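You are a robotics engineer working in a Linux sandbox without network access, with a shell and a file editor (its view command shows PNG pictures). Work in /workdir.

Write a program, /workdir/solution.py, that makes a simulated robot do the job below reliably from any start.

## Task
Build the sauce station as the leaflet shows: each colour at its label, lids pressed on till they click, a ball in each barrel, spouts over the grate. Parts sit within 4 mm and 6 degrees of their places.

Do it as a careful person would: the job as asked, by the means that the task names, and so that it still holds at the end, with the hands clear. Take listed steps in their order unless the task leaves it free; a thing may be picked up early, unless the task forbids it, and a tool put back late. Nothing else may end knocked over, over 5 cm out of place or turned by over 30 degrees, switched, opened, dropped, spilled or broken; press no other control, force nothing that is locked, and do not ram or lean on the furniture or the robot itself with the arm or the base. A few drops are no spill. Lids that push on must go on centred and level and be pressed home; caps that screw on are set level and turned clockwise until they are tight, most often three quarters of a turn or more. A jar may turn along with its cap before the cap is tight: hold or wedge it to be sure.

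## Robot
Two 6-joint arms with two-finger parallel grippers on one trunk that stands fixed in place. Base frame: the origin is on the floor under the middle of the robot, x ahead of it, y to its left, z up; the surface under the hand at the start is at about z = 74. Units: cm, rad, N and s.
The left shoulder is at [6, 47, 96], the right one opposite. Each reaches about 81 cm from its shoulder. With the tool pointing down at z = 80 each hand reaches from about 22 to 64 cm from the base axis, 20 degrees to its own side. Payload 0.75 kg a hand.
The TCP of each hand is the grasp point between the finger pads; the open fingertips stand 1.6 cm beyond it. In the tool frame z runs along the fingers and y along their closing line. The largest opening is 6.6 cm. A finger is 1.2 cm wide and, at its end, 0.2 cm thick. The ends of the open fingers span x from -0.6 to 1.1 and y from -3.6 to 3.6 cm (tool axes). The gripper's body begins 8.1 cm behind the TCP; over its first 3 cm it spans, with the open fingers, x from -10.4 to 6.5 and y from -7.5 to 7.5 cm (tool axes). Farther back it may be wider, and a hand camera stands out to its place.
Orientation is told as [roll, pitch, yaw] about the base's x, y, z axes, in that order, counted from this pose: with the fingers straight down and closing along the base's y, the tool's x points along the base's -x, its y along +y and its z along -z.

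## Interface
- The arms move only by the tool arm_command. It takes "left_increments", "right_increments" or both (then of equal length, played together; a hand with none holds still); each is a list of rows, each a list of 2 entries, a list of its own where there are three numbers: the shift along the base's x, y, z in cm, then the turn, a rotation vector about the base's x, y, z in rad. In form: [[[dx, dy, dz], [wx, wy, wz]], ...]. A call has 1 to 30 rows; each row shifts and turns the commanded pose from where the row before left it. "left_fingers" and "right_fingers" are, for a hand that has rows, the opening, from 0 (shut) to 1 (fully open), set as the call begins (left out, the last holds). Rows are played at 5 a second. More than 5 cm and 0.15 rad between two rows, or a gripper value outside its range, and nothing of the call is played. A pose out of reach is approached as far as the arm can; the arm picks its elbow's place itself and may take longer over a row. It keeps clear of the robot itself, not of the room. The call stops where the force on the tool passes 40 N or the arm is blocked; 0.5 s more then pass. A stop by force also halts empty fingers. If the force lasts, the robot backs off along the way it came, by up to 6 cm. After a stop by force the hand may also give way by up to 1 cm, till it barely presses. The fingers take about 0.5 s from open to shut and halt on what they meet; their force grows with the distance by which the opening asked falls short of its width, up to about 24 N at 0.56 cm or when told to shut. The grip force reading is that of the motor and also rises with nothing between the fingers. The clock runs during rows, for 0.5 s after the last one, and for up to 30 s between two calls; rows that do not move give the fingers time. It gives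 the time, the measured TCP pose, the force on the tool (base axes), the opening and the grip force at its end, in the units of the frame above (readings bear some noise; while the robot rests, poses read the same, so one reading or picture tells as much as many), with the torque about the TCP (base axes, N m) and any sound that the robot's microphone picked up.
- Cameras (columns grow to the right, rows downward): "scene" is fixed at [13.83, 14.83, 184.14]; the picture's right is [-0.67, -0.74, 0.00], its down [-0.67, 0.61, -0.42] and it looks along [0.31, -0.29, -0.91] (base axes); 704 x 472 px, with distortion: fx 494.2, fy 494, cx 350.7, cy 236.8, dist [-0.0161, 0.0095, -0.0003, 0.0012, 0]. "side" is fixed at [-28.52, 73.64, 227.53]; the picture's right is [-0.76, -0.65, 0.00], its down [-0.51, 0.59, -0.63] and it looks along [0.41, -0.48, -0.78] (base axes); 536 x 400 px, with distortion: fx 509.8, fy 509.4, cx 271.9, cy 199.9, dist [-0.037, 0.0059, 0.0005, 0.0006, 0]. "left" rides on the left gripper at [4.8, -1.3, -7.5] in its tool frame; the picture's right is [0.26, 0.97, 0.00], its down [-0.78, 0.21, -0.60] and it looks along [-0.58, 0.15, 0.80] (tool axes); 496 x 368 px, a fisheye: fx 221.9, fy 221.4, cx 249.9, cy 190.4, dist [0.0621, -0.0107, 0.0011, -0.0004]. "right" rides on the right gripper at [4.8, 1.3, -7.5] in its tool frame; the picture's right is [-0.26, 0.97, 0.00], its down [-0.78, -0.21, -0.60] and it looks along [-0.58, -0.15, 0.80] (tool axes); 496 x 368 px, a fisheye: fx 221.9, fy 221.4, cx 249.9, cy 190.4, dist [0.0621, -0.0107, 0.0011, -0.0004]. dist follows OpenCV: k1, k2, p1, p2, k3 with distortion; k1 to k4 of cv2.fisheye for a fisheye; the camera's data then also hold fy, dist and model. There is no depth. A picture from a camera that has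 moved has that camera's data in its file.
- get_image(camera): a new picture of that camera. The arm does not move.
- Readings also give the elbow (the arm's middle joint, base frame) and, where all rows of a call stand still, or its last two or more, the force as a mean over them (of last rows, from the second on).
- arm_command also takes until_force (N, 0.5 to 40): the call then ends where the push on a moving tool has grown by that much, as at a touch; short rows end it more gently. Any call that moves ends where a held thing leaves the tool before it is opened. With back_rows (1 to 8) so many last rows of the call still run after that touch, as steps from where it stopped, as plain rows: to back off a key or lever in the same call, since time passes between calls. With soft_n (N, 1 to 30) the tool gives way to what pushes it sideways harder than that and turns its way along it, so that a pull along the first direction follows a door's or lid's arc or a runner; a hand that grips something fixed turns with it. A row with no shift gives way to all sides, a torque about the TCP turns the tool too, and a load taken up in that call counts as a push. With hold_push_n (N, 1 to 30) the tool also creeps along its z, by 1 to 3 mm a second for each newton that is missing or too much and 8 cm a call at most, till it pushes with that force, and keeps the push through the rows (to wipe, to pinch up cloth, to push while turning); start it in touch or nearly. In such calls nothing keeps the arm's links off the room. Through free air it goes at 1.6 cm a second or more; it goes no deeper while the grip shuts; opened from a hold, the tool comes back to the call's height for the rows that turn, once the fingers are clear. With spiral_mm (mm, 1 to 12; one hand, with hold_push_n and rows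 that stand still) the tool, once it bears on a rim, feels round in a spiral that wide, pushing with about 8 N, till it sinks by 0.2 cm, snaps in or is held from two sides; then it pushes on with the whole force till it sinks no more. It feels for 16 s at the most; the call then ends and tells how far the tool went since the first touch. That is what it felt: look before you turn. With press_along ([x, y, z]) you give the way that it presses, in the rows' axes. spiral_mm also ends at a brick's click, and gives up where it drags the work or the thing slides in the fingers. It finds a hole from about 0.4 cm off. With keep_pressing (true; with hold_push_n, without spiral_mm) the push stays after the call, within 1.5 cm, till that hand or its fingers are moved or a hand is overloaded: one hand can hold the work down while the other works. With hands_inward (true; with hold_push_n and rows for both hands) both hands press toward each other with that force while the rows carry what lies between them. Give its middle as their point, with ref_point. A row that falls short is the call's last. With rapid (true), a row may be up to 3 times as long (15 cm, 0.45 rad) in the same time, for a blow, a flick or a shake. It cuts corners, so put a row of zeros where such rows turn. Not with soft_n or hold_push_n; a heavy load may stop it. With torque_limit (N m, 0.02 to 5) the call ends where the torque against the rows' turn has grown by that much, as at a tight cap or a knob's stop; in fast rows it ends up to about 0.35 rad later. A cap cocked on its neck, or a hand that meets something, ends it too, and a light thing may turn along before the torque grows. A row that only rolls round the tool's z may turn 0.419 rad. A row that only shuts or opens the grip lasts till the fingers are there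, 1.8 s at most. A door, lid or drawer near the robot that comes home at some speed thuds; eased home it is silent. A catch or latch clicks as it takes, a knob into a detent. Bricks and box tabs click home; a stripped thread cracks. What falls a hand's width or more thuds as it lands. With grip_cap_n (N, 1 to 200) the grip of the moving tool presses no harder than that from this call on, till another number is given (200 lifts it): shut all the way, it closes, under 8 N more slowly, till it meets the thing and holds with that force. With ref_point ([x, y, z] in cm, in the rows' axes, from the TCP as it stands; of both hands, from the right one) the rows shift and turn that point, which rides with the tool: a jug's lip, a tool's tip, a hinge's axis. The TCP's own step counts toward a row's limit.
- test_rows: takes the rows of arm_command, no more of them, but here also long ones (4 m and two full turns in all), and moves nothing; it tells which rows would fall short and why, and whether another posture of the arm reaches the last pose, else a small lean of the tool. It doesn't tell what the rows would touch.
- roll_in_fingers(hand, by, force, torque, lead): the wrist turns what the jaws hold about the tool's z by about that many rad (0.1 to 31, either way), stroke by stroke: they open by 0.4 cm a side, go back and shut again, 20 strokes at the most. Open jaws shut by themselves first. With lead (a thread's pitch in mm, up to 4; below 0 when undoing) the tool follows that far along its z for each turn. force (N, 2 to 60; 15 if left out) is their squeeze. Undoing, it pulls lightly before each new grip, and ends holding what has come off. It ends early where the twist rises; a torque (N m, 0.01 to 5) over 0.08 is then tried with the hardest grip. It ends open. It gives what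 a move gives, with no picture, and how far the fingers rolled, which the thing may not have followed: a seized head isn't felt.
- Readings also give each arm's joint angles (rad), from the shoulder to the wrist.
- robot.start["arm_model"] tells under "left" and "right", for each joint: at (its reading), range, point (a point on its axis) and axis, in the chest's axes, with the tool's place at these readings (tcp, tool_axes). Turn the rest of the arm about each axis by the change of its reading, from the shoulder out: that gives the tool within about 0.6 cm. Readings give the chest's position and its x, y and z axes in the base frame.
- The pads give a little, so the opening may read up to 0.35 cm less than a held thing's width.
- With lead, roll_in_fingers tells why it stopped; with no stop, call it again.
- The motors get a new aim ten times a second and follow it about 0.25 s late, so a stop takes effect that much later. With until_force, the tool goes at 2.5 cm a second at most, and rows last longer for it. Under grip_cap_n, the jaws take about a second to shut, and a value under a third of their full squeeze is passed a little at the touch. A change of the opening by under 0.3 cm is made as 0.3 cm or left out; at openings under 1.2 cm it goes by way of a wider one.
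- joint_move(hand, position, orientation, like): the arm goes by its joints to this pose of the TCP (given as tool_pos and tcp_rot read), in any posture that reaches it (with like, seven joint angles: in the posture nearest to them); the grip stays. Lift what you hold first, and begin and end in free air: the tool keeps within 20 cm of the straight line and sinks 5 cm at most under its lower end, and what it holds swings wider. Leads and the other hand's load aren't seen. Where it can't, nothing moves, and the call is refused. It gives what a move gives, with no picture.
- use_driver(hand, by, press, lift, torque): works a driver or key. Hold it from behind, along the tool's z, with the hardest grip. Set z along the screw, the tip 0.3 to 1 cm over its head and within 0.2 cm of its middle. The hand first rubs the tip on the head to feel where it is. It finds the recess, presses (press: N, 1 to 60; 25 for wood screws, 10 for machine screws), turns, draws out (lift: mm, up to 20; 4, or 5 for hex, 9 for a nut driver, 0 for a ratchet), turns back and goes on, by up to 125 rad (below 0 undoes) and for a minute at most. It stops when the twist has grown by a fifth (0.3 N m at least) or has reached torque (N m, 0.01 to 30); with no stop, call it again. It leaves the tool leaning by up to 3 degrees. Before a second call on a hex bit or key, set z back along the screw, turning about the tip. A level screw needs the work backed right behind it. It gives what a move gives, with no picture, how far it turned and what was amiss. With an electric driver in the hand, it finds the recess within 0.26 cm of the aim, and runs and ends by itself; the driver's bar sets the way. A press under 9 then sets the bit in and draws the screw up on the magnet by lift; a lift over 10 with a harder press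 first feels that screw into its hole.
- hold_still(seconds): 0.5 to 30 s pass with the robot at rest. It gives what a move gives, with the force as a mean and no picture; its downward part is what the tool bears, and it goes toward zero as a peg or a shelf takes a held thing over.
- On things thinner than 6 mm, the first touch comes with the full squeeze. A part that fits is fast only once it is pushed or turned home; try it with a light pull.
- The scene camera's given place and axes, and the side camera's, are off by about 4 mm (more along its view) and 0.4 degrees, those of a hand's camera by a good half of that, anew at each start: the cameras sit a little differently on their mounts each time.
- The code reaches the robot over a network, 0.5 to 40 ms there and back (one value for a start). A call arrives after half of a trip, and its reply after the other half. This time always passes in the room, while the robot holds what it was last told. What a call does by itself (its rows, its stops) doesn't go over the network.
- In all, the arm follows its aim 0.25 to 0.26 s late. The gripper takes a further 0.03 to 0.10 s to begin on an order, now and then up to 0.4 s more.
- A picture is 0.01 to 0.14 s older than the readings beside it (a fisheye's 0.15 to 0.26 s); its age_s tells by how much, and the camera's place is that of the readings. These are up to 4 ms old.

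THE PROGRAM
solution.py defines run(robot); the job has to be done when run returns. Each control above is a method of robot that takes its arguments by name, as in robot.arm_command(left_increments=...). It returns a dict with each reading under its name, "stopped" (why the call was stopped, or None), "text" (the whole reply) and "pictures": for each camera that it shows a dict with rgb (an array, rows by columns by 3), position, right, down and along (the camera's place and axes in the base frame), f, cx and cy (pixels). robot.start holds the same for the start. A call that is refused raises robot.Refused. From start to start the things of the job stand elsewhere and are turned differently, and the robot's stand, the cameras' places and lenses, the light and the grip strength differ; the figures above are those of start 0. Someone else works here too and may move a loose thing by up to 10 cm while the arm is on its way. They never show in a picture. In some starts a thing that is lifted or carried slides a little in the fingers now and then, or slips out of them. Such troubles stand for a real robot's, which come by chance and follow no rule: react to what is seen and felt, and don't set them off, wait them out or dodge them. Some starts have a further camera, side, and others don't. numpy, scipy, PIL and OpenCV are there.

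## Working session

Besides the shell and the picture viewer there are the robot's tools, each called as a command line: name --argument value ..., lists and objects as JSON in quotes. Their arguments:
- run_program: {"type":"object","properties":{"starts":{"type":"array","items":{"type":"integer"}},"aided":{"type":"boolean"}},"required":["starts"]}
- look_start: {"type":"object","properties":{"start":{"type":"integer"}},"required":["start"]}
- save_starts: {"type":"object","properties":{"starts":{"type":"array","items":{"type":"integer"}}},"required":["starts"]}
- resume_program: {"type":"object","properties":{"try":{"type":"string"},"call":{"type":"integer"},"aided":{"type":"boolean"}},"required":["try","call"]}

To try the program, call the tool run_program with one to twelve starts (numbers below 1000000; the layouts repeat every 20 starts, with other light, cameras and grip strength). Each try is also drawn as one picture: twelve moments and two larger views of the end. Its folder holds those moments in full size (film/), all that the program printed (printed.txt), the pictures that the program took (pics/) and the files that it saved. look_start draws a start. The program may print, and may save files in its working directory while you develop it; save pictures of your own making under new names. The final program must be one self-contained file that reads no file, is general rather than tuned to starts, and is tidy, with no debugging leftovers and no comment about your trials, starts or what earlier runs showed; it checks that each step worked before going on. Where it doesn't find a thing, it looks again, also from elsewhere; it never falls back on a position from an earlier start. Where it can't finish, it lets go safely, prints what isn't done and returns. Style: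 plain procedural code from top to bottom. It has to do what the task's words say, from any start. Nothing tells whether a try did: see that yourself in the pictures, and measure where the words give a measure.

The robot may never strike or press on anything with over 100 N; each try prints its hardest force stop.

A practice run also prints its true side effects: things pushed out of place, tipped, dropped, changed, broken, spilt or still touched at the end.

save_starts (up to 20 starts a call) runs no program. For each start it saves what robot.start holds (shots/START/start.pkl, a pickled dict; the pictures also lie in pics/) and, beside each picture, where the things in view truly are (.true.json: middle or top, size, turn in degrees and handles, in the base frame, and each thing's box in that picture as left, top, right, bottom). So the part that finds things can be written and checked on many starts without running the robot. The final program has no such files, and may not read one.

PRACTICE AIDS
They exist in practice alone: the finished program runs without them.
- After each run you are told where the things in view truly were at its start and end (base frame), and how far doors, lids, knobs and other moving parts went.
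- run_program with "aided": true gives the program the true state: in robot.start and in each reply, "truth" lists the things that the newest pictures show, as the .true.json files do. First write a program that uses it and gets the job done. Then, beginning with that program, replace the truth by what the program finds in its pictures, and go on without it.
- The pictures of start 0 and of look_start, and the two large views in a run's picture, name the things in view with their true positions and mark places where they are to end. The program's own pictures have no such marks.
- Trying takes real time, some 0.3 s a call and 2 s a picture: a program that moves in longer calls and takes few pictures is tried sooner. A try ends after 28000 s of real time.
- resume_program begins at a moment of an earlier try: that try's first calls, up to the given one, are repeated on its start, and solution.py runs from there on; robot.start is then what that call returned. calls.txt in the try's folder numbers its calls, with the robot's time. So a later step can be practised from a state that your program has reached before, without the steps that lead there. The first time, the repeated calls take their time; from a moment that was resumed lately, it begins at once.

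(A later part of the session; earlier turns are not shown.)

```bash
cd /workdir && sed -n 1,340p src/i_job.py
```

```text
# ---------------------------------------------------------------- building

STEPS = (("grate", "right"), ("jar", "left"), ("lid", "left"), ("barrel", "right"),
         ("ball", "left"), ("spring", "right"), ("plunger", "right"))
# What a part goes into, the height of that thing's mouth, and how far the part's foot sinks below it.
SEATS = {"grate": ("station", APRON_TOP, APRON_TOP - RECESS_FLOOR), "jar": ("station", BLOCK_TOP, BLOCK_TOP - HOLE_FLOOR),
         "lid": ("jar", JAR_TOP, LID_RIM), "barrel": ("lid", LID_TOP, FLANGE_LOW), "ball": ("barrel", BARREL_TOP, -0.15),
         "spring": ("barrel", BARREL_TOP, BARREL_TOP - FLANGE_HIGH),
         "plunger": ("barrel", BARREL_TOP, BARREL_TOP - FLANGE_HIGH - SPRING_TOP + HEAD_LOW)}
GRATE_ROLL, PRESS_WIDTH, PRESS_TIP = 0.28, 3.9, np.array([0.75, 0, FINGERTIP])


def seat(kind, hole):
    """The thing that a part goes into, and the middle of its mouth in that thing's frame."""
    base, height, _ = SEATS[kind]
    if base != "station":
        return BUILT[base, hole], np.array([0, 0, height])
    return base, np.array([(hole - 1) * HOLE_PITCH, HOLE_Y if kind == "jar" else (RECESS_FRONT + RECESS_BACK) / 2, height])


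def over_seat(kind, hole, gap, turn=0.0):
    """A part's pose with its foot so far above the mouth; the grate is rolled away from the block."""
    base, mouth = seat(kind, hole)
    frame = flat_pose(*(apply(where(base), mouth) + (0, 0, gap)), yaw_of(where("station")))
    if kind == "grate":
        frame = frame @ pose((0, -GRATE_Y, 0.2), spin(0, GRATE_ROLL)) @ pose((0, GRATE_Y, 0))
    return frame @ flat_pose(0, 0, 0, turn)


def sink_of(name):
    """How far a held part is lowered into its seat; fingers on a plunger's rod have to stop over the spring."""
    return SEATS[NODES[name]["kind"]][2] - (HEAD_LOW - ROD_GRIP[0] + 1.2) * by_rod(name)


def hover_gap(kind):
    return 4.2 if kind == "plunger" else 2.0


def offset(name, hole, gap):
    """How far a part's foot is from where it should be at this height over the mouth."""
    return where(name)[:3, 3] - over_seat(NODES[name]["kind"], hole, gap)[:3, 3]


def tool_for(name, frame):
    return frame @ inverse(NODES[name]["pose"])


def holds(hand, name):
    """Whether the fingers stand as they do round this part; on a ball's seat ring they stand a little wider."""
    kind = NODES[name]["kind"]
    return -0.6 < ARMS[hand]["width"] - grip_of(name)[2] < (-0.05 if kind == "ball" else 0.4)


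def set_loose(name, frame):
    put(name, "table", inverse(where("table")) @ frame, resting_spread(NODES[name]["kind"], frame))


def set_seated(name, hole):
    kind = NODES[name]["kind"]
    base, mouth = seat(kind, hole)
    put(name, base, flat_pose(*(mouth - (0, 0, SEATS[kind][2])), yaw_of(inverse(where(base)) @ where(name))),
        spread(0.12, 0.15, 1, 4 * (kind in YAW_STEPS)))


def let_fall(name):
    """Notes that a part is loose again, probably under where it last was."""
    frame = where(name)
    set_loose(name, flat_pose(*frame[:2, 3], ground(frame[None, :3, 3])[0], yaw_of(frame)))


def look_round(robot, hand, name, count, fallen):
    """Whether a loose part is found near where it is believed to be, from one of so many sides."""
    kind = NODES[name]["kind"]
    sides = ((hand, 1.1, 24, 0), (hand, 0.8, 28, 0.7), (OTHER[hand], 0.8, 28, 0), (hand, 0.9, 24, -0.7))
    for eye, down, distance, aside in sides[:count]:
        place = apply(where(name), middle_of(kind))
        view = show(robot, eye, place[None], down, distance, bearing(eye, place) + aside)
        if view:
            review(view)
            if search(view, name, place, 16, LEAST_MATCH[kind] + 0.08, fallen) or NODES[name]["sure"]:
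                return True
    TRIED.append(where(name))
    return False


def seek(robot, hand, name):
    """Looks for a loose part round its last place and wherever the fixed camera suggests, first upright if never held."""
    kind, last = NODES[name]["kind"], where(name)
    if name in TAKEN_FROM:
        CHANGES[name] = new_edges(overview(robot), name)
        rounds = ((0, True), (45, True), (45, True))
    else:
        rounds = ((0, False), (20, False), (0, True), (45, True))
    for attempt, (reach, fallen) in enumerate(rounds):
        if attempt == 2:
            CHANGES.pop(name, None)
        if reach:
            scene, centre = overview(robot), where("station") if fallen else last
            search(CHANGES.get(name, scene), name, centre[:3, 3], reach, LEAST_MATCH[kind] - 0.1, fallen)
            NODES[name]["sure"] = False
        if look_round(robot, hand, name, 4 if reach else 2, fallen):
            return
        set_loose(name, last)
    raise Mishap(f"the {kind} cannot be found")


def stages(kind, hole):
    """A part's seat, and after it the free seats in which the part can wait for a new grip or for the other hand."""
    spare = [other for other in range(3) if other != hole and (kind, other) not in BUILT and kind not in ("grate", "ball")]
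    return [hole] + sorted(spare, key=lambda other: abs(other - hole))


def choose_grip(usual, name, hole):
    """The hand for a part, and that hand's pose in the part's frame."""
    kind = NODES[name]["kind"]
    for stage, hand in product(stages(kind, hole), (usual, OTHER[usual])):
        hold, cost = plan_grip(hand, name, over_seat(kind, stage, -sink_of(name)), sink_of(name) + hover_gap(kind))
        note("plan", name, hand, cost, np.degrees(np.pi - lean_of(hold)), stage)  #dev
        if np.isfinite(cost):
            return hand, hold
    NODES[name]["sure"] = False
    raise Mishap(f"the {kind} is out of reach")


def make_way(robot, hand, joints):
    """Takes the other hand home if it stands near this posture."""
    if clearances(hand, [joints, raised(hand, joints, 6)])[OTHER[hand]].min() < 3:
        travel(robot, OTHER[hand], home(OTHER[hand]))


def reach_for(robot, hand, name, hold):
    """Brings the open fingers over a part and checks it there; gives the tool's pose for the grip."""
    kind, planned = NODES[name]["kind"], where(name)
    above = apply(planned, SHAPES[kind]["edges"][:, :3])[:, 2].max() - apply(planned @ hold, (0, 0, grip_of(name)[1]))[2] + 2.2
    ready = raised(hand, posture(hand, planned @ hold), above + 3)
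    make_way(robot, hand, ready)
    travel(robot, hand, ready, FULL_WIDTH)
    sync(robot, hand)
    for last in (False, True):
        view = look(robot, hand)
        review(view)
        note("before", name, match(view, name))  #dev
        NODES[name]["sure"], frame = shows(view, name), where(name)
        if kind not in ("grate", "plunger"):
            frame = frame @ flat_pose(0, 0, 0, -yaw_of(inverse(planned) @ frame))
        moved = np.linalg.norm((frame - planned)[:3, 3]) > 2 or np.linalg.norm(turn_between(planned, frame)) > 0.2
        expect(NODES[name]["sure"] and not moved, f"the {kind} is not where it was")
        if not last:
            glide(robot, hand, shifted(frame @ hold, (0, 0, above)), width=opening(name, 1.2))
    settle(robot, hand, shifted(frame @ hold, (0, 0, above)), (0, 0, 0), 0.2, 0.6)
    return frame @ hold


def close_on(robot, hand, name, goal):
    """Lowers the fingers round a part and shuts them; higher up again where they meet a ball's seat ring."""
    kind = NODES[name]["kind"]
    glide(robot, hand, goal, 0.9, opening(name, 0.8))
    note("down", (where(hand) - goal)[:3, 3])  #dev
    expect(np.linalg.norm((where(hand) - goal)[:3, 3]) < 1.1, f"the fingers do not get round the {kind}")
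    for lift in (0, 0.15, 0.3):
        settle(robot, hand, shifted(goal, (0, 0, lift)), (0, 0, 0), 0.12, 0.09 if kind == "ball" else 0.22)
        note("at grip", (inverse(goal) @ where(hand))[:3, 3])  #dev
        expect(np.linalg.norm((where(hand) - goal)[:3, 3]) < 0.55, f"the fingers do not get round the {kind}")
        play(robot, hand, [], 0, rest=6)
        note("grip", kind, ARMS[hand]["width"])  #dev
        if holds(hand, name) or kind != "ball" or ARMS[hand]["width"] < BALL_R:
            break
        play(robot, hand, [], opening(name, 0.6), rest=4)
    NODES[name]["sure"] = False
    expect(holds(hand, name), f"the fingers missed the {kind}")


def fetch(robot, usual, name, hole, colour):
    """Takes a part from where it is and lifts it clear."""
    kind = NODES[name]["kind"]
    TRIED.append(where(name))
    hand, hold = choose_grip(usual, name, hole)
    goal = reach_for(robot, hand, name, hold)
    expect(colour is None or by_colour(kind)[colour] == name, f"the {kind} has another colour")
    close_on(robot, hand, name, goal)
    TAKEN_FROM[name], held = where(name), inverse(where(hand)) @ where(name)
    CHANGES.pop(name, None)
    put(name, hand, shifted(held, (0, -apply(held, (0, 0, grip_of(name)[0]))[1], 0)), spread(0.15, 0.12, 0, 0))
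    swing(name, 5 if has_fallen(name) else 1.5)
    rise(robot, hand, max(6, way_out(name)))
    unsettle("jar tray" if kind in ("jar", "lid", "ball") else "pump tray", 0.2)
    view = look(robot, hand)
    note("lifted", name, match(view, name), ARMS[hand]["width"])  #dev
    expect(holds(hand, name), f"the {kind} slipped out")
    if kind != "ball" and (match(view, name) or 1) < 0.2:
        glide(robot, hand, goal, 0.6, free=False)
        let_go(robot, hand, name)
        raise Mishap(f"what the fingers hold does not look like the {kind}")


def way_out(name):
    """How far a held part has to rise to be clear of any seat that it may be in."""
    kind = NODES[name]["kind"]
    feet = np.array([over_seat(kind, hole, 0)[:3, 3] for hole in range(3)
                     if SEATS[kind][0] == "station" or (SEATS[kind][0], hole) in BUILT])
    near = feet[np.linalg.norm((feet - where(name)[:3, 3])[:, :2], axis=1) < 3]
    return near[0, 2] + hover_gap(kind) - where(name)[2, 3] if len(near) else 0


def let_go(robot, hand, name):
    """Opens the fingers, and draws them out from under the head of a plunger that they have held by its rod."""
    under_head = by_rod(name) and not lies(where(name))
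    play(robot, hand, [], opening(name, 1.5 if under_head else 0.4), rest=4)
    set_loose(name, where(name))
    if under_head:
        glide(robot, hand, shifted(where(hand), -3 * unit(where(hand)[:3, 2] * (1, 1, 0))), 0.6, free=False)


def watch(robot, hand, frame, name, postures):
    """Has the other hand look at a held part's foot as it will be in this pose, clear of these postures."""
    sights = np.r_[ring(grip_of(name)[2] / 2, 0, 10)[:, :3], ring(0.8, 1.5, 6)[:, :3]]
    show(robot, OTHER[hand], apply(frame, sights), 0.55, 17, None, postures)


def put_back(robot, hand, name):
    """Sets a held part down where it was taken from."""
    above = shifted(TAKEN_FROM[name], (0, 0, SOCKET_TOP + 0.5))
    postures = [posture(hand, tool_for(name, frame)) for frame in (above, TAKEN_FROM[name])]
    watch(robot, hand, above, name, postures + [raised(hand, postures[0], 4)])
    travel(robot, hand, raised(hand, postures[0], 2))
    unsettle(name, 0.5)
    for _ in range(3):
        for camera in HANDS:
            look(robot, camera)
        settle(robot, hand, tool_for(name, above), NODES[name]["pose"][:3, 3], 0.08, 0.5)
    glide(robot, hand, tool_for(name, TAKEN_FROM[name]), 0.5, free=False)
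    expect(where(name)[2, 3] - TAKEN_FROM[name][2, 3] < 1.0, f"the {NODES[name]['kind']} cannot be put back")
    let_go(robot, hand, name)
    rise(robot, hand, 6)


def line_up(robot, hand, name, hole, turn):
    """Brings a held part to just over its seat, under the eyes of both hands."""
    kind = NODES[name]["kind"]
    loosen(name, spread(0.08, 0.08, 0, 0))
    swing(name, 2)
    if ("jar", hole) in BUILT:
        loosen(BUILT["jar", hole], spread(0.05, 0, 0.12, 0))
    for attempt in range(7):
        views = [look(robot, camera) for camera in (OTHER[hand], hand)]
        miss, lean = offset(name, hole, 0.5), turn_between(where(name), over_seat(kind, hole, 0, turn))
        note("align", miss, np.degrees(lean), [match(view, name) for view in views], [match(view, "station") for view in views])  #dev
        expect(holds(hand, name), f"the {kind} slipped out")
        expect(any(shows(view, "station") for view in views), "the station is not where it was")
        if kind != "ball" and not any(shows(view, name) for view in views):
            unsettle(name, 2)
        elif attempt and np.hypot(*miss[:2]) < 0.07 + 0.02 * attempt and abs(miss[2]) < 0.45 and np.hypot(*lean[:2]) < 0.04:
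            return
        else:
            if np.hypot(*miss[:2]) > 0.5 and miss[2] > 0.5:
                glide(robot, hand, tool_for(name, over_seat(kind, hole, 0.5 + miss[2], turn)), 0.8)
            settle(robot, hand, tool_for(name, over_seat(kind, hole, 0.5, turn)), NODES[name]["pose"][:3, 3], 0.06)
    raise Mishap(f"the {kind} cannot be lined up")


def lower(robot, hand, name, hole, turn):
    """Lowers a part into its seat in stages, and checks at each that it has not caught."""
    kind, sink = NODES[name]["kind"], sink_of(name)
    for depth, step in [(1.2, 0.4), (sink, 0.8)] if sink > 2 else [(sink, 0.3)]:
        beyond = 0.25 if depth == sink and kind != "ball" else 0
        glide(robot, hand, tool_for(name, over_seat(kind, hole, -depth - beyond, turn)), step, free=False)
        loosen(name, spread(0.03, 0.2, 0, 0))
        swing(name, 0.5)
        look(robot, OTHER[hand])
        miss = offset(name, hole, -depth)
        note("lowered", depth, miss, np.degrees(lean_of(where(name))))  #dev
        expect(holds(hand, name), f"the {kind} slipped out")
        expect(miss[2] < (0.45 if depth == sink else 0.8) and np.hypot(*miss[:2]) < (0.9 if sink > 1 else 0.45),
               f"the {kind} does not go in")


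def inspect(robot, name):
    """Whether a part is seen in or at its seat; looks from other sides and more widely before it says no."""
    top = apply(where(name), [(0, 0, SHAPES[NODES[name]["kind"]]["edges"][:, 2].max())])
    for aside in (None, 0.6, -0.6, 0):
        for eye in HANDS:
            view = look(robot, eye) if aside is None else show(robot, eye, top, 0.8, 20, bearing(eye, top[0]) + aside)
            if view and NODES[name]["kind"] == "plunger" and turn_to_fit(view, name):
                observe(view)
            note("inspect", name, eye, view and match(view, name))  #dev
            NODES[name]["sure"] |= bool(view and shows(view, name, 0.03))
        if NODES[name]["sure"]:
            return True
        if aside:
            unsettle(name, 1.5)
    return False


def sits_right(name, hole):
    """Whether a part is believed to be in its seat, level and turned the right way."""
    kind, frame = NODES[name]["kind"], where(name)
    base, mouth = seat(kind, hole)
    miss = frame[:3, 3] - apply(where(base), mouth - (0, 0, SEATS[kind][2]))
    yaw = wrap(yaw_of(frame) - yaw_of(where("station")))
    note("placed", name, miss, np.degrees(lean_of(frame)), np.degrees(yaw))  #dev
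    return (np.hypot(*miss[:2]) < 0.4 and abs(miss[2]) < (0.45 if kind == "lid" else 0.35) and lean_of(frame) < 0.09
            and (kind != "plunger" or abs(yaw) < 0.065) and (kind != "grate" or abs(miss @ frame[:3, 0]) < 0.3))


def unseat(name):
    """Notes that a part has to be taken up again from where it is."""
    set_loose(name, where(name))
    NODES[name]["sure"] = True


def turn_ball(hand, name, hole):
    """A ball has no axis, so the hand may hold it over its seat at any tilt."""
    tilts = np.radians(np.arange(0, 81, 5))
    grips = [grip_on(name, tilt, azimuth) for tilt in tilts for azimuth in AROUND]
    costs = posture_costs(hand, over_seat("ball", hole, 0.15) @ grips, opening(name, 0.4), (0, 1.5, 3))
    turn = grips[(costs + 2 * np.repeat(tilts, len(AROUND)) ** 2).argmin()][:3, :3].T
    put(name, hand, pose(apply(NODES[name]["pose"], (0, 0, BALL_R)) - BALL_R * turn[:, 2], turn), spread(0.05, 0.05, 0, 0))


def choose_seat(hand, name, hole):
    """The seat that a held part can reach, and its best turn there; a plunger that goes in askew is set right afterwards."""
    kind, sink = NODES[name]["kind"], sink_of(name)
    turns = np.array([0, np.pi]) if kind == "grate" else AROUND
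    for stage in stages(kind, hole):
        costs = posture_costs(hand, [tool_for(name, over_seat(kind, stage, -sink, turn)) for turn in turns], opening(name, 0.2),
                              (0, 2.5, sink + hover_gap(kind)), has_fallen(name))
        if kind == "plunger":
            costs += np.where(abs(np.sin(turns)) > 0.9, np.inf, (6 if by_rod(name) else 30) * (turns != 0) + wrap(turns) ** 2)
        note("place", name, stage, costs.min(), np.degrees(turns[costs.argmin()]))  #dev
        if np.isfinite(costs.min()):
            return stage, turns[costs.argmin()]
    raise Mishap(f"the {kind}'s seat is out of reach")


def build_in(robot, hand, name, wanted):
    """Carries a held part to its seat, lines it up, lowers it, lets go and checks it."""
    kind = NODES[name]["kind"]
    if kind == "ball":
```

```bash
cd /workdir && sed -n 340,661p src/i_job.py
```

```text
    if kind == "ball":
        turn_ball(hand, name, wanted)
    hole, turn = choose_seat(hand, name, wanted)
    gaps = (0.5, hover_gap(kind), -sink_of(name))
    postures = [posture(hand, tool_for(name, over_seat(kind, hole, gap, turn))) for gap in gaps]
    watch(robot, hand, over_seat(kind, hole, 0.5), name, postures + [raised(hand, postures[2], 6)])
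    travel(robot, hand, posture(hand, tool_for(name, over_seat(kind, hole, hover_gap(kind), turn))))
    line_up(robot, hand, name, hole, turn)
    lower(robot, hand, name, hole, turn)
    let_go(robot, hand, name)
    set_seated(name, hole)
    unsettle("station", 0.1)
    rise(robot, hand, 4)
    rise(robot, hand, 2, FULL_WIDTH)
    confirm(robot, name, hole)
    if hole != wanted:
        unseat(BUILT.pop((kind, hole)))
        raise Mishap(f"the {kind} has only got as far as a nearer seat")


def confirm(robot, name, hole):
    """Counts a part as built in if it is seen to sit right, and as loose if not."""
    kind = NODES[name]["kind"]
    BUILT.pop((kind, hole), None)
    if not (ball_inside(robot, name, hole) if kind == "ball" else inspect(robot, name)):
        let_fall(name)
        raise Mishap(f"the {kind} is not in its seat")
    if kind != "ball" and not sits_right(name, hole):
        unseat(name)
        raise Mishap(f"the {kind} does not sit right")
    BUILT[kind, hole] = name


def overhang(name):
    """How far along the recess the grate lies off its place; 0 unless it lies in line with the recess."""
    ends = apply(inverse(where("station")) @ where(name), [(-GRATE_X, 0, 0), (GRATE_X, 0, 0)]) - seat("grate", 1)[1]
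    return ends[:, 0].mean() if abs(ends[:, 1:]).max() < 0.8 else 0


def push_home(robot, name):
    """Pushes a grate with one end on the rim of the recess along until it drops in; the block leaves no room for a grip."""
    side, height = np.sign(overhang(name)), APRON_TOP + 0.75 + FINGERTIP - PEG[2]
    start, end = (np.array([side * (GRATE_X + out), -5, height]) for out in (abs(overhang(name)) + 2, 0.1))
    above, way = start + (0, 0, 8), -side * where("station")[:3, 0]
    hand = min(HANDS, key=lambda hand: np.linalg.norm(apply(where("station"), start) - SHOULDER[hand]))
    travel(robot, OTHER[hand], home(OTHER[hand]), FULL_WIDTH)
    lean = choose_lean(hand, apply(where("station"), [start, end]), way, (0, -0.25, -0.45), name)
    travel(robot, hand, peg_posture(hand, apply(where("station"), above), way, lean), FULL_WIDTH)
    expect(shows(look(robot, hand), "station"), "the station is not where it was")
    for first, last in ((above, start), (start, end), (end, start), (start, above)):
        points = apply(where("station"), np.linspace(first, last, 11)[1:])
        follow(robot, hand, [peg_posture(hand, point, way, lean) for point in points], 0, free=False)
    set_seated(name, 1)
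    unsettle("station", 0.3)
    show(robot, hand, apply(where("station"), [(side * x, -5, APRON_TOP) for x in (6, 9, 12)]), 1.2, 15)
    confirm(robot, name, 1)


def hemmed_in(hand, name):
    """Whether the grate lies so near the other parts on its tray that the open hand has no room round it."""
    x, y, _ = apply(inverse(where("pump tray")), where(name)[:3, 3])
    return (SOCKET_PITCH < x < GRATE_PLACE and PUMP_TRAY_NEAR < y < PUMP_TRAY_FAR
            and not np.isfinite(plan_grip(hand, name, over_seat("grate", 1, 0), 3)[1]))


def rake_out(robot, hand, name):
    """Draws the grate back to its place on the tray with the shut fingertips, which go down between the other parts."""
    alongs, turns = np.arange(-5, 5.1, 0.5), [tool_turn(np.pi / 2, tilt) for tilt in TILTS[5:9]]
    starts = [pose((along, GRATE_Y + 1.5, 0.8) - turn @ PRESS_TIP, turn) for along in alongs for turn in turns]
    costs = posture_costs(hand, where(name) @ starts, 0, (0, 6, 13)) + 0.1 * np.repeat(alongs, len(turns)) ** 2
    expect(np.isfinite(costs.min()), "the grate is out of reach")
    travel(robot, hand, raised(hand, posture(hand, where(name) @ starts[costs.argmin()]), 13), FULL_WIDTH)
    look(robot, hand)
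    play(robot, hand, [], 0, rest=4)
    start, way = where(name) @ starts[costs.argmin()], where("pump tray")[:3, 0]
    length = GRATE_PLACE - apply(inverse(where("pump tray")), where(name)[:3, 3])[0]
    note("rake", costs.min(), alongs[costs.argmin() // 4], costs.argmin() % 4, length)  #dev
    glide(robot, hand, start, 0.6)
    note("rake down", (where(hand) - start)[:3, 3])  #dev
    glide(robot, hand, shifted(start, (length + 0.3) * way), 0.3, free=False)
    note("raked", (where(hand) - start)[:3, 3], ARMS[hand]["force"])  #dev
    rise(robot, hand, 13)
    set_loose(name, shifted(where(name), length * way))
    seek(robot, hand, name)


def dark_disc(view, barrel):
    """Whether a dark disc of a ball's size shows at the bottom of a barrel, whose bare floor is light."""
    shifts = np.array([[(x, y, 0)] for x, y in product(np.linspace(-0.3, 0.3, 7), repeat=2)])
    rims = [project(view, apply(relative(view, barrel)[0], shifts + ring(r, BALL_SEAT, 24)[:, :3])) for r in (0.6, 1.0)]
    inside, outside = (sample(view["rgb"].astype(np.float32), rim).mean(2) + 1 for rim in rims)
    note("bore", match(view, barrel), np.percentile(outside / inside, 20, axis=1).max(), " ".join(HEARD))  #dev
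    return np.percentile(outside / inside, 20, axis=1).max() > 1.095


def ball_inside(robot, name, hole):
    """Looks straight down a barrel, and counts this ball as built in if one lies there."""
    barrel = BUILT["barrel", hole]
    for hand in HANDS:
        travel(robot, OTHER[hand], home(OTHER[hand]))
        joints = overhead(hand, apply(where(barrel), (0, 0, BARREL_TOP)))
        if joints is not None:
            travel(robot, hand, joints, FULL_WIDTH)
            view = look(robot, hand)
            if shows(view, barrel) and dark_disc(view, barrel):
                put(name, barrel, flat_pose(0, 0, BALL_SEAT - BALL_R), np.zeros(6))
                NODES[name]["lost"], BUILT["ball", hole] = True, name
                return True
    return False


def choose_press(top):
    """The hand that best presses on a point, and its turn."""
    for hand in HANDS:
        turns = [tool_turn(bearing(hand, top) + aside, tilt) for aside in (0, -0.3, 0.3) for tilt in TILTS[2:]]
        tools = [pose(top + (0, 0, 0.3) - turn @ PRESS_TIP, turn) for turn in turns]
        costs = posture_costs(hand, tools, PRESS_WIDTH, (0, 2.5, 4)) + [2 * (np.pi - lean_of(turn)) ** 2 for turn in turns]
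        if np.isfinite(costs.min()):
            return hand, turns[costs.argmin()]
    raise Mishap("the lid is out of reach")


def press_lid(robot, name):
    """Presses on a lid with both fingertips, harder and harder, until it clicks."""
    top = apply(where(name), (0, 0, LID_TOP))
    hand, turn = choose_press(top)
    arm, ready = ARMS[hand], posture(hand, pose(top + (0, 0, 2.5) - turn @ PRESS_TIP, turn))
    make_way(robot, hand, ready)
    travel(robot, hand, ready, PRESS_WIDTH)
    expect(any([shows(look(robot, camera), name) for camera in HANDS]), "the lid is not where it was")
    top = apply(where(name), (0, 0, LID_TOP))
    settle(robot, hand, pose(top + (0, 0, 0.5) - turn @ PRESS_TIP, turn), PRESS_TIP, 0.12)
    touch = posture(hand, pose(top - turn @ PRESS_TIP, turn))
    torque = joint_torques(hand, touch, top, (0, 0, -1))
    rest = touch - expected_lag(hand, touch, np.sign(torque))
    for force in (3, 9, 15, 21, 27):
        play(robot, hand, np.linspace(arm["aim"], rest + force * torque / STIFFNESS, 5)[1:])
        slide = apply(where(hand), PRESS_TIP) - top
        note("press", force, slide, arm["force"], " ".join(HEARD))  #dev
        if "snap" in HEARD and force > 12 or np.linalg.norm(slide) > 1.0:
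            break
    play(robot, hand, np.linspace(arm["aim"], rest, 6)[1:])
    unsettle("station", 0.2)
    rise(robot, hand, 4)
    expect("snap" in HEARD, "the lid does not click")


def recover(robot):
    """Takes the hands clear after a mishap, and notes what they have lost."""
    for hand in HANDS:
        for name in carried(hand):
            unsettle(name)
            if not holds(hand, name):
                let_fall(name)
        if not carried(hand) and ARMS[hand]["width"] < FULL_WIDTH - 0.3:
            play(robot, hand, [], min(ARMS[hand]["width"] + 1.0, FULL_WIDTH), rest=3)
        rise(robot, hand, max([3] + [way_out(name) for name in carried(hand)]))
    for name in FURNITURE:
        unsettle(name, 0.3)
    for (kind, _), name in BUILT.items():
        if kind == "jar":
            loosen(name, spread(0.07, 0, 0.2, 0))


def part_for(hand, kind, hole, colour):
    """The part for a seat: the one that is in it or in a hand, else the one of this colour or the handiest."""
    if (kind, hole) in BUILT or in_hand():
        return BUILT.get((kind, hole)) or in_hand()[0]
    if colour:
        expect(is_loose(by_colour(kind)[colour]), f"there is no {colour} {kind} left")
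        return by_colour(kind)[colour]
    loose = [name for name in things() if NODES[name]["kind"] == kind and is_loose(name)]
    seated = {name: 40 if np.hypot(*offset(name, hole, 0)[:2]) < 3 else 10 for name in loose if way_out(name) > 0}
    return min(loose, key=lambda name: min(plan_grip(hand, name, over_seat(kind, hole, 0), 3)[1], 30)
               + 20 * (not NODES[name]["sure"]) - seated.get(name, 0))


def assemble(robot, usual, kind, hole, colour):
    """Puts one part into its seat; after a mishap it goes on from what it then sees, and after three with a new grip."""
    name, trouble, failures_in_hand = None, None, 0
    HEARD.clear()
    TRIED.clear()
    for _ in range(12):
        try:
            if trouble:
                was_held = name in in_hand()
                recover(robot)
                failures_in_hand = failures_in_hand + 1 if in_hand() else 0
                if "station" in str(trouble):
                    find_station(robot, OTHER[usual])
                if failures_in_hand >= 3:
                    put_back(robot, NODES[in_hand()[0]]["parent"], in_hand()[0])
                if kind == "ball" and name in TAKEN_FROM and not in_hand() and ball_inside(robot, name, hole):
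                    return
                if kind != "ball" and was_held and is_loose(name) and np.hypot(*offset(name, hole, 0)[:2]) < 1.5:
                    set_seated(name, hole)
                    confirm(robot, name, hole)
                if name and colour is None and is_loose(name) and not NODES[name]["sure"]:
                    with suppress(Mishap):
                        seek(robot, usual, name)
            name = part_for(usual, kind, hole, colour)
            if is_loose(name) and not NODES[name]["sure"]:
                seek(robot, usual, name)
            if is_loose(name) and kind == "grate" and overhang(name):
                push_home(robot, name)
            if is_loose(name) and kind == "grate" and hemmed_in(usual, name):
                rake_out(robot, usual, name)
            if is_loose(name):
                fetch(robot, usual, name, hole, colour)
            if (kind, hole) not in BUILT:
                build_in(robot, NODES[name]["parent"], name, hole)
            if kind == "lid":
                press_lid(robot, name)
            return
        except Mishap as mishap:
            note("MISHAP", name, mishap)  #dev
            print("mishap", _Proxy.calls, name, str(mishap)[:90].replace("stopped in ", "").split(";")[0])  #dev
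            trouble = mishap
    raise trouble


def find_furniture(robot):
    """Finds the jar tray on the left, the pump tray on the right and the station between them."""
    areas = {"jar tray": (38, 22, TABLE_Z), "pump tray": (45, -34, TABLE_Z), "station": (48, -4, TABLE_Z)}
    for name, centre in areas.items():
        put(name, "table", flat_pose(*centre[:2]), STANDING[name], name)
        NODES[name]["lost"] = True
    view = photograph(robot, "scene")
    for name, centre in areas.items():
        search(view, name, np.array(centre), 25, 0.3)
    if things():
        observe(view)
    for name, hand, down in product(areas, HANDS, (1.1, 0.8)):
        joints = viewpoint(hand, np.array([areas[name]]), down, 44) if NODES[name]["lost"] else None
        if joints is not None:
            travel(robot, hand, joints)
            search(photograph(robot, hand), name, np.array(areas[name]), 30, LEAST_MATCH[name])
            travel(robot, hand, home(hand))
    for name in areas:
        expect(name in things(), f"the {name} cannot be found")


def survey(robot):
    """Finds the trays, the station and the parts."""
    for hand in HANDS:
        sync(robot, hand)
        follow(robot, hand, swing_path(ARMS[hand]["joints"], home(hand)), FULL_WIDTH)
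    find_furniture(robot)
    lay_out_kit()
    for hand, tray, middle in (("left", "jar tray", (0, 10, 3)), ("right", "pump tray", (3, 3, 5))):
        target = apply(where(tray), [middle])
        for down, aside in ((1.1, 0), (0.8, 0.5 if hand == "left" else -0.5)):
            view = show(robot, hand, target, down, 32, bearing(hand, target[0]) + aside)
            if view:
                review(view)
        travel(robot, hand, home(hand))


def read_labels(robot):
    """The colour that each hole's label asks for."""
    for hand, aside in product(("right", "left"), (0, 0.5, -0.5)):
        if all(f"label {hole}" in HUES for hole in range(3)):
            break
        show(robot, hand, apply(where("station"), [(x, BLOCK_FRONT - 0.2, 5) for x in (-9, 0, 9)]), 0.6, 26,
             yaw_of(where("station")) + np.pi / 2 + aside)
    expect(sum(f"label {hole}" in HUES for hole in range(3)) >= 2, "the labels cannot be read")
    return {int(label[-1]): colour for colour, label in by_colour("label").items()}


def holes_for(kind, hand):
    """The holes in the order in which a hand does them, the farthest first."""
    if kind == "grate":
        return [1]
    return sorted(range(3), key=lambda hole: -np.linalg.norm(over_seat("jar", hole, 0)[:3, 3] - SHOULDER[hand]))


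def check_spouts(robot, labels):
    """Looks along each spout, as a hand at one plunger may have brushed another, and sets right any that has turned."""
    for hole in holes_for("plunger", "right"):
        name, facing = BUILT["plunger", hole], yaw_of(where("station")) + np.pi / 2
        spout = apply(where(name), [(0, y, SPOUT_Z) for y in (0, -3, -6)])
        eye = min(HANDS, key=lambda hand: abs(wrap(bearing(hand, spout[0]) - facing)))
        travel(robot, OTHER[eye], home(OTHER[eye]))
        loosen(name, spread(0.02, 0.05, 0.2, 3))
        NODES[name]["sure"] = False
        show(robot, eye, spout, 1.0, 20, facing)
        try:
            confirm(robot, name, hole)
        except Mishap as mishap:
            print("mishap", _Proxy.calls, name, mishap)  #dev
            assemble(robot, "right", "plunger", hole, labels[hole])


def withdraw(robot):
    """Sets down whatever is still held and takes both hands clear."""
    for name in in_hand():
        with suppress(Mishap):
            put_back(robot, NODES[name]["parent"], name)
    for hand in HANDS * 2:
        with suppress(Mishap):
            travel(robot, hand, home(hand), None if carried(hand) else FULL_WIDTH)


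def run(robot):
    begin(robot.start)
    to_do = [kind for kind, _ in STEPS]
    try:
        survey(robot)
        bring_station_near(robot)
        labels = read_labels(robot)
        note(labels)  #dev
        for kind, hand in STEPS:
            EARLIER.update(overview(robot))
            for hole in holes_for(kind, hand):
                assemble(robot, hand, kind, hole, labels[hole] if kind in ("jar", "lid", "plunger") else None)
            if kind == "plunger":
                check_spouts(robot, labels)
            to_do.remove(kind)
        print("The sauce station is built.")
    except (Mishap, robot.Refused) as trouble:
        print(f"Stopped because {trouble}. Steps not done: {', '.join(to_do)}.")
    withdraw(robot)
```

```bash
cd /workdir && cat src/h_slide.py; cat dev/x_rim.py; cat dev/harness.py; cat dev/x_astray.py; cat dev/x_drop.py; cat dev/n.sh
```

```text
# ---------------------------------------------------------------- sliding the station within reach of both arms

# Places on the table are complex numbers here, and the station's turn is a unit complex number.
HOLES = np.array([(hole - 1) * HOLE_PITCH + 1j * HOLE_Y for hole in range(3)])
OUTLINE = np.array([x + 1j * y for x in np.linspace(-BLOCK_X, BLOCK_X, 5) for y in (APRON_FRONT, BLOCK_BACK)])
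BALANCE, FRICTION_RADIUS = 2j, 11.0
PEG, PEG_DEPTH, PEG_PLAY, EASY_REACH, PEG_REACH = np.array([0.3, 0, 0.3]), 1.2, 1.7, 64.0, 69.0
# The shut fingers catch in one of the three holes or, to draw the station forwards only, behind the front lip of its recess.
CATCHES = np.r_[HOLES, HOLES.real + 1j * (RECESS_FRONT + PEG_PLAY + 0.5)]


def flat(name):
    frame = where(name)
    return complex(*frame[:2, 3]), np.exp(1j * yaw_of(frame))


def reach_of(hand, places):
    return abs(places - complex(*SHOULDER[hand][:2]))


def dragged(place, turn, peg, shift):
    """Where the station gets to when a point of it is drawn a short way."""
    lever = turn * (peg - BALANCE)
    after = turn * np.exp(1j * (lever.conj() * shift).imag / (FRICTION_RADIUS ** 2 + abs(lever) ** 2))
    return place + (turn - after) * peg + shift, after


def room_round(place, turn):
    """How far the station is from the trays, and from the table's near edge, which runs just before them."""
    points, room, edge = place[:, None] + turn[:, None] * OUTLINE, 99.0, 99.0
    for tray, left, right, near, far in (("jar tray", -JAR_TRAY_X, JAR_TRAY_X, JAR_TRAY_NEAR, JAR_TRAY_FAR),
                                         ("pump tray", PUMP_TRAY_LEFT, PUMP_TRAY_RIGHT, PUMP_TRAY_NEAR, PUMP_TRAY_FAR)):
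        origin, axis = flat(tray)
        local = (points - origin) / axis
        room = np.minimum(room, np.max([left - local.real, local.real - right, near - local.imag, local.imag - far], 0).min(1))
        edge = min(edge, (origin + axis * ((left + right) / 2 + 1j * near)).real - 1.5)
    return room, points.real.min(1) - edge


def awkwardness(place, turn):
    """How badly a place of the station suits the work of both arms."""
    holes = place[:, None] + turn[:, None] * HOLES
    room, edge = room_round(place, turn)
    stretch = np.array([reach_of("left", holes).max(1) - 68.5, reach_of("right", holes).max(1) - 65.5])
    excess = [*stretch, 0.25 * (abs(np.angle(turn * np.exp(0.75j), deg=True)) - 40), 1.5 * (0.5 - room), -1.5 * edge]
    return (np.hypot(np.maximum(excess, 0), 1.5) - 1.5).sum(0) + 0.4 * (np.clip(stretch - 4, 0, 5) ** 2).sum(0)


def plan_strokes(failed, margin, gain):
    """The first of the strokes that best bring the station into reach, as (catch, shift); None if none gains this much."""
    place, turn = (np.array([part]) for part in flat("station"))
    spent, first, best = np.zeros(1), None, (awkwardness(place, turn)[0] - gain, None)
    least_room = min(margin, room_round(place, turn)[0][0] - 0.2)
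    ways = np.exp(2j * np.pi * np.arange(20) / 20)
    for _ in range(6):
        source, catch, way = (part.ravel() for part in np.meshgrid(range(len(place)), range(len(CATCHES)), ways))
        source, catch, way = (part[(catch < 3) | ((way / turn[source]).imag < -0.85)] for part in (source, catch, way))
        place, turn, spent, ends = place[source], turn[source], spent[source] + np.where(catch < 3, 0.7, 1.2), []
        needed, usable = {hand: reach_of(hand, place + turn * CATCHES[catch]) for hand in HANDS}, True
        for length in range(1, 15):
            for spot, direction in failed:
                spent = spent + 0.5 * (abs(place + turn * CATCHES[catch] - spot) < 5) * ((way / direction).real > 0.85)
            place, turn = dragged(place, turn, CATCHES[catch], way)
            room, edge = room_round(place, turn)
            needed = {hand: np.maximum(needed[hand], reach_of(hand, place + turn * CATCHES[catch])) for hand in HANDS}
            reach, usable = np.minimum(*needed.values()), usable & (room > least_room) & (edge > -3.5)
            keep, effort = usable & (reach < PEG_REACH), 0.03 * length + 0.3 * np.maximum(reach - EASY_REACH, 0)
            if length in (2, 3, 5, 7, 10, 14):
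                stroke = np.c_[catch, length * way] if first is None else first[source]
                ends.append((place[keep], turn[keep], (spent + effort)[keep], stroke[keep]))
        place, turn, spent, first = (np.concatenate(part) for part in zip(*ends))
        if not len(place):
            break
        cost = spent + awkwardness(place, turn)
        order = np.argsort(cost)
        cells = np.c_[np.round(place[order] / 2), np.round(np.angle(turn[order]) / 0.12)]
        order = order[np.sort(np.unique(np.c_[cells.real, cells.imag], axis=0, return_index=True)[1])[:70]]
        if cost[order[0]] < best[0]:
            best = (cost[order[0]], (int(first[order[0], 0].real), first[order[0], 1]))
        place, turn, spent, first = place[order], turn[order], spent[order], first[order]
    return best[1]


def peg_posture(hand, point, way, lean):
    """The posture with the shut fingers at a point; as far as the arm's reach allows, their tips lean ahead along the way."""
    azimuth = bearing(hand, point)
    outward, aside, _ = np.clip(2 * spin(2, -azimuth) @ way, -1, 1)
    for tilt in np.arange(lean * (0.75 if outward > 0 else 0.45) * outward, 0.9, 0.02):
        turn = tool_turn(azimuth, tilt, lean * aside)
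        joints = joints_for(hand, pose(point - turn @ PEG, turn))
        if joints is not None and joints[2] > JOINT_LOW[2] + 0.15:
            return joints
    raise Mishap("the station is out of reach")


def choose_lean(hand, points, way, leans, pushed):
    """The first of these leans at which the shut fingers pass the points with the hand clear of all but what it pushes."""
    for lean in leans:
        gaps = clearances(hand, [peg_posture(hand, point, way, lean) for point in points], 0)
        room = min(gap.min() for name, gap in gaps.items() if name not in ("station", pushed))
        if room > (0.2 if lean == leans[-1] else 0.8):
            return lean
    raise Mishap(f"there is no room to slide the {pushed}")


def pull(robot, hand, start, way, lengths, lean, press):
    """Leads the fingers along a line; the soft joints' aims lead by a level pull that grows with what they fall short."""
    arm, force = ARMS[hand], 6 * way - (0, 0, press)
    for length in [*lengths[1:], lengths[-1], lengths[-1], lengths[-1]]:
        wanted = peg_posture(hand, start + length * way, way, lean)
        aim = wanted + joint_torques(hand, wanted, start + length * way, force) / STIFFNESS
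        aim -= expected_lag(hand, wanted, np.sign(wanted - arm["joints"]))
        play(robot, hand, np.linspace(arm["aim"], aim, 7)[1:], rest=1)
        short = start + length * way - apply(where(hand), PEG)
        force = force + 3.5 * short * (1, 1, 0) * (length > PEG_PLAY)
        note("drag", length, short, force, arm["force"])  #dev
        if np.hypot(*force[:2]) > 28 or not -1.5 < short[2] < 1.1 or length == lengths[-1] and short @ way < 0.5:
            break
    play(robot, hand, np.linspace(arm["aim"], arm["joints"] - expected_lag(hand, arm["joints"], np.zeros(6)), 5)[1:])


def drag(robot, hand, catch, shift):
    """Puts the shut fingers into a catch of the station and draws it along."""
    height = BLOCK_TOP - PEG_DEPTH if catch < 3 else RECESS_FLOOR + FINGERTIP - PEG[2]
    inside = np.array([CATCHES[catch].real, CATCHES[catch].imag, height])
    start, way = apply(where("station"), inside), np.array([shift.real, shift.imag, 0]) / abs(shift)
    lengths = np.linspace(0, abs(shift) + PEG_PLAY, 3 + int(abs(shift) / 2))
    travel(robot, OTHER[hand], home(OTHER[hand]), FULL_WIDTH)
    lean = choose_lean(hand, start + np.outer(lengths, way), way, (0.48, 0.3, 0) if catch < 3 else (0.3, 0), "station")
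    travel(robot, hand, peg_posture(hand, start + (0, 0, 9), way, lean), FULL_WIDTH)
    expect(shows(look(robot, hand), "station"), "the station is not where it was")
    start = apply(where("station"), inside)
    for lifts, width in (((8, 7, 6, 5.5, 5), 0), ((4, 3, 2, 1.2, 0.5, 0), None)):
        follow(robot, hand, [peg_posture(hand, start + (0, 0, lift), way, lean) for lift in lifts], width)
    with suppress(Mishap):
        pull(robot, hand, start, way, lengths, lean, 0 if catch < 3 else 8)
    end = apply(where(hand), PEG)
    place, turn = flat("station")
    for _ in range(10):
        place, turn = dragged(place, turn, CATCHES[catch], complex(*(end - start - PEG_PLAY * way)[:2]) / 10)
    put("station", "table", flat_pose(place.real, place.imag, 0, np.angle(turn)), spread(1.0, 0, 0, 5))
    note("dragged", hand, catch, np.round(shift, 1), lean, end - start - PEG_PLAY * way, np.round(place, 1), np.angle(turn, deg=True))  #dev
    retreat = ((0.4, 0), (0.8, 0.3), (1.1, 1), (1.2, 2), (1.2, 3.5), (1.2, 5), (1.2, 6.5), (1.2, 8))
    follow(robot, hand, [peg_posture(hand, end - back * way + (0, 0, lift), way, lean) for back, lift in retreat], free=False)


def find_station(robot, hand):
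    """Looks at the station from a hand and, where that does not show it, from the scene camera."""
    for eye in (hand, OTHER[hand], hand):
        view = show(robot, eye, apply(where("station"), [(0, 0, BLOCK_TOP)]), 0.9, 24)
        if view and not shows(view, "station") and search(view, "station", where("station")[:3, 3], 12, 0.42):
            observe(view)
        if view and shows(view, "station"):
            note("station", match(view, "station"), np.round(flat("station")[0], 1), np.angle(flat("station")[1], deg=True))  #dev
            return
        search(overview(robot), "station", where("station")[:3, 3], 20, 0.3)
    raise Mishap("the station cannot be found")


def bring_station_near(robot):
    """Slides the station stroke by stroke, and shuns the strokes that got it nowhere."""
    failed = []
    find_station(robot, "right")
    for _ in range(30):
        stroke = plan_strokes(failed, 0.6, 0) or plan_strokes(failed, -0.2, 4)
        if stroke is None:
            break
        (place, turn), (catch, shift) = flat("station"), stroke
        spot = place + turn * CATCHES[catch]
        hand = min(HANDS, key=lambda hand: reach_of(hand, spot + np.array([0, shift])).max())
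        try:
            drag(robot, hand, catch, shift)
        except Mishap as mishap:
            note("MISHAP", mishap)  #dev
            rise(robot, hand, 6)
            unsettle("station")
        find_station(robot, hand)
        place, turn = flat("station")
        if abs(place + turn * CATCHES[catch] - spot) < min(0.5 * abs(shift), 2.5):
            note("failed stroke")  #dev
            failed.append((place + turn * CATCHES[catch], shift / abs(shift)))
    note("slid", awkwardness(*(np.array([part]) for part in flat("station")))[0])  #dev
STEPS = STEPS[:1]
_job = run; _SHIFT = [0]; _over = over_seat; _letgo = let_go
def over_seat(kind, hole, gap, turn=0.0):
    return shifted(_over(kind, hole, gap, turn), _SHIFT[0] * where("station")[:3, 0])
def let_go(robot, hand, name):
    _letgo(robot, hand, name); _SHIFT[0] = 0
def _truth(robot, tag):
    for c in ("scene", "left", "right"):
        tt = robot.get_image(camera=c).get("truth", [])
        s = [t for t in tt if "station" in t["name"]]; g = [t for t in tt if "grate" in t["name"]]
        if s and g: print(tag, c, apply(inverse(flat_pose(*s[0]["centre"][:2], 74, np.radians(s[0]["yaw"]))), g[0]["centre"]), "believed", (inverse(where("station")) @ where("grate"))[:3, 3])
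def run(robot):
    _SHIFT[0] = float(np.random.default_rng(int(robot.start["pictures"]["scene"]["rgb"].sum())).choice([-2.5, -0.8, -0.45, 0.45, 0.8, 2.5]))
    print("shift", _SHIFT[0])
    _job(robot)
    _truth(robot, "end")


# ================================================================ development only
import pickle as _pickle, time as _time, traceback as _tb, copy as _copy
LOG = []
_T0 = _time.time()
_main = run
_out = []
def _state():
    return _copy.deepcopy(dict(NODES=NODES, ARMS=ARMS, FILTER={"cov": FILTER["cov"].astype(np.float32)}, BUILT=BUILT, TAKEN_FROM=TAKEN_FROM, TRIED=TRIED, HUES={k: [np.median(v, 0)] for k, v in HUES.items()}))
def _resume(robot, folder, call):
    """State as it was before the picture `call`; resume with that call's number."""
    st = [e for e in _pickle.load(open(f"/workdir/runs/{folder}/log.pkl", "rb"))["log"] if e["call"] == call][0]["state"]
    for k, v in st.items(): globals()[k].clear(); (globals()[k].extend if k == "TRIED" else globals()[k].update)(v)
    FILTER["cov"] = FILTER["cov"].astype(float); _Proxy.calls = call
def note(*a):
    s = " ".join(np.array2string(np.asarray(x), precision=2, suppress_small=True, max_line_width=200) if isinstance(x, (np.ndarray, np.floating, float)) else str([None if y is None else round(float(y), 2) for y in x]) if isinstance(x, list) else str(x) for x in a)
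    _out.append(f"[{_Proxy.calls}] {s}")
class _Proxy:
    calls = 0
    def __init__(self, robot): self._r = robot; self.start = robot.start; self.Refused = robot.Refused
    def __getattr__(self, name):
        f = getattr(self._r, name)
        def g(**kw):
            st = _state() if name == "get_image" else {h: _copy.deepcopy(ARMS[h]) for h in ARMS}
            r = f(**kw); _Proxy.calls += 1
            keep = {k: v for k, v in r.items() if k != "pictures"}
            if name == "get_image": keep["pictures"] = {c: {k: v for k, v in p.items() if k != "rgb"} for c, p in r["pictures"].items()}
            LOG.append(dict(call=_Proxy.calls, name=name, args=kw, reply=keep, state=st))
            if r.get("stopped"): note("STOPPED", r["stopped"])
            return r
        return g
def run(robot):
    np.set_printoptions(precision=2, suppress=True, linewidth=200)
    try:
        _main(_Proxy(robot))
    except Exception:
        _out.append(_tb.format_exc()); print(_tb.format_exc()[-600:])
    _pickle.dump(dict(log=LOG, start={k: v for k, v in robot.start.items() if k != "pictures"}, end=_state()), open("log.pkl", "wb"))
    open("notes.txt", "w").write("\n".join(_out) + "\n")
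    print("calls", _Proxy.calls, "real", round(_time.time() - _T0), "cpu", round(_time.process_time()))
# the last part of each kind is believed at its neighbour's empty place, and hand cameras find it only after the scene camera has
_assemble, _search, _BLIND = assemble, search, set()
def assemble(robot, usual, kind, hole, colour):
    loose = [n for n in things() if NODES[n]["kind"] == kind and is_loose(n)]
    if len(loose) == 1 and kind != "grate":
        n = loose[0]
        others = [TAKEN_FROM[m] for m in TAKEN_FROM if NODES[m]["kind"] == kind]
        wrong = min(others, key=lambda f: np.linalg.norm((f - where(n))[:3, 3]))
        note("ASTRAY", n, where(n)[:3, 3], wrong[:3, 3]); set_loose(n, wrong); NODES[n]["sure"] = True; _BLIND.add(n)
    _assemble(robot, usual, kind, hole, colour)
def search(view, name, centre, reach, needed, fallen=False):
    if name in _BLIND and view["camera"] != "scene camera":
        return False
    _BLIND.discard(name)
    return _search(view, name, centre, reach, needed, fallen)


_job = run
_ODDS = {"grate": 0.0, "jar": 0.0, "lid": 0.0, "barrel": 1, "ball": 0.0, "spring": 1, "plunger": 1}
class _Dropper:
    """Practice only: lets go of some parts in mid-carry."""
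    def __init__(self, robot):
        self._r = robot; self.start = robot.start; self.Refused = robot.Refused
        self.rng = np.random.default_rng(int(robot.start["pictures"]["scene"]["rgb"].sum()))
        self.plan = {k: int(self.rng.integers(3 if k != "grate" else 1)) for k, p in _ODDS.items() if self.rng.random() < p}
    def __getattr__(self, name): return getattr(self._r, name)
    def arm_command(self, **kw):
        hand = "left" if "left_increments" in kw else "right"; rows = kw[hand + "_increments"]
        kind = NODES[carried(hand)[0]]["kind"] if carried(hand) else None
        if kind in self.plan and sum(k[0] == kind for k in BUILT) == self.plan[kind] and np.hypot(*np.sum(rows, 0)[0][:2]) > 6:
            del self.plan[kind]; m = 1 + int(self.rng.random() * 0.55 * len(rows))
            self._r.arm_command(**{hand + "_increments": rows[:m]})
            self._r.arm_command(**{hand + "_increments": rows[m:m + 1] + [[[0, 0, 0], [0, 0, 0]]] * 3, hand + "_fingers": 1.0})
            r = self._r.arm_command(**{hand + "_increments": [[[0, 0, 0], [0, 0, 0]]] * 5, hand + "_fingers": 0.0})
            return dict(r, stopped="DROPPED")
        return self._r.arm_command(**kw)
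def run(robot):
    _job(_Dropper(robot))
#!/bin/bash
# n.sh START from to [regex]: notes between two calls
d=$(ls -d /workdir/runs/*_start$1 | tail -1)
awk -v a=$2 -v b=$3 -F'[][]' '/^\[/{c=$2+0} c>=a&&c<=b' $d/notes.txt | grep -E "${4:-.}" | sed -E 's/([0-9]\.[0-9]{2})[0-9]+/\1/g; s/ +/ /g; s/\[ /[/g' | cut -c1-150 | tr '\n' ';' | sed 's/;\[/ [/g'; echo
```

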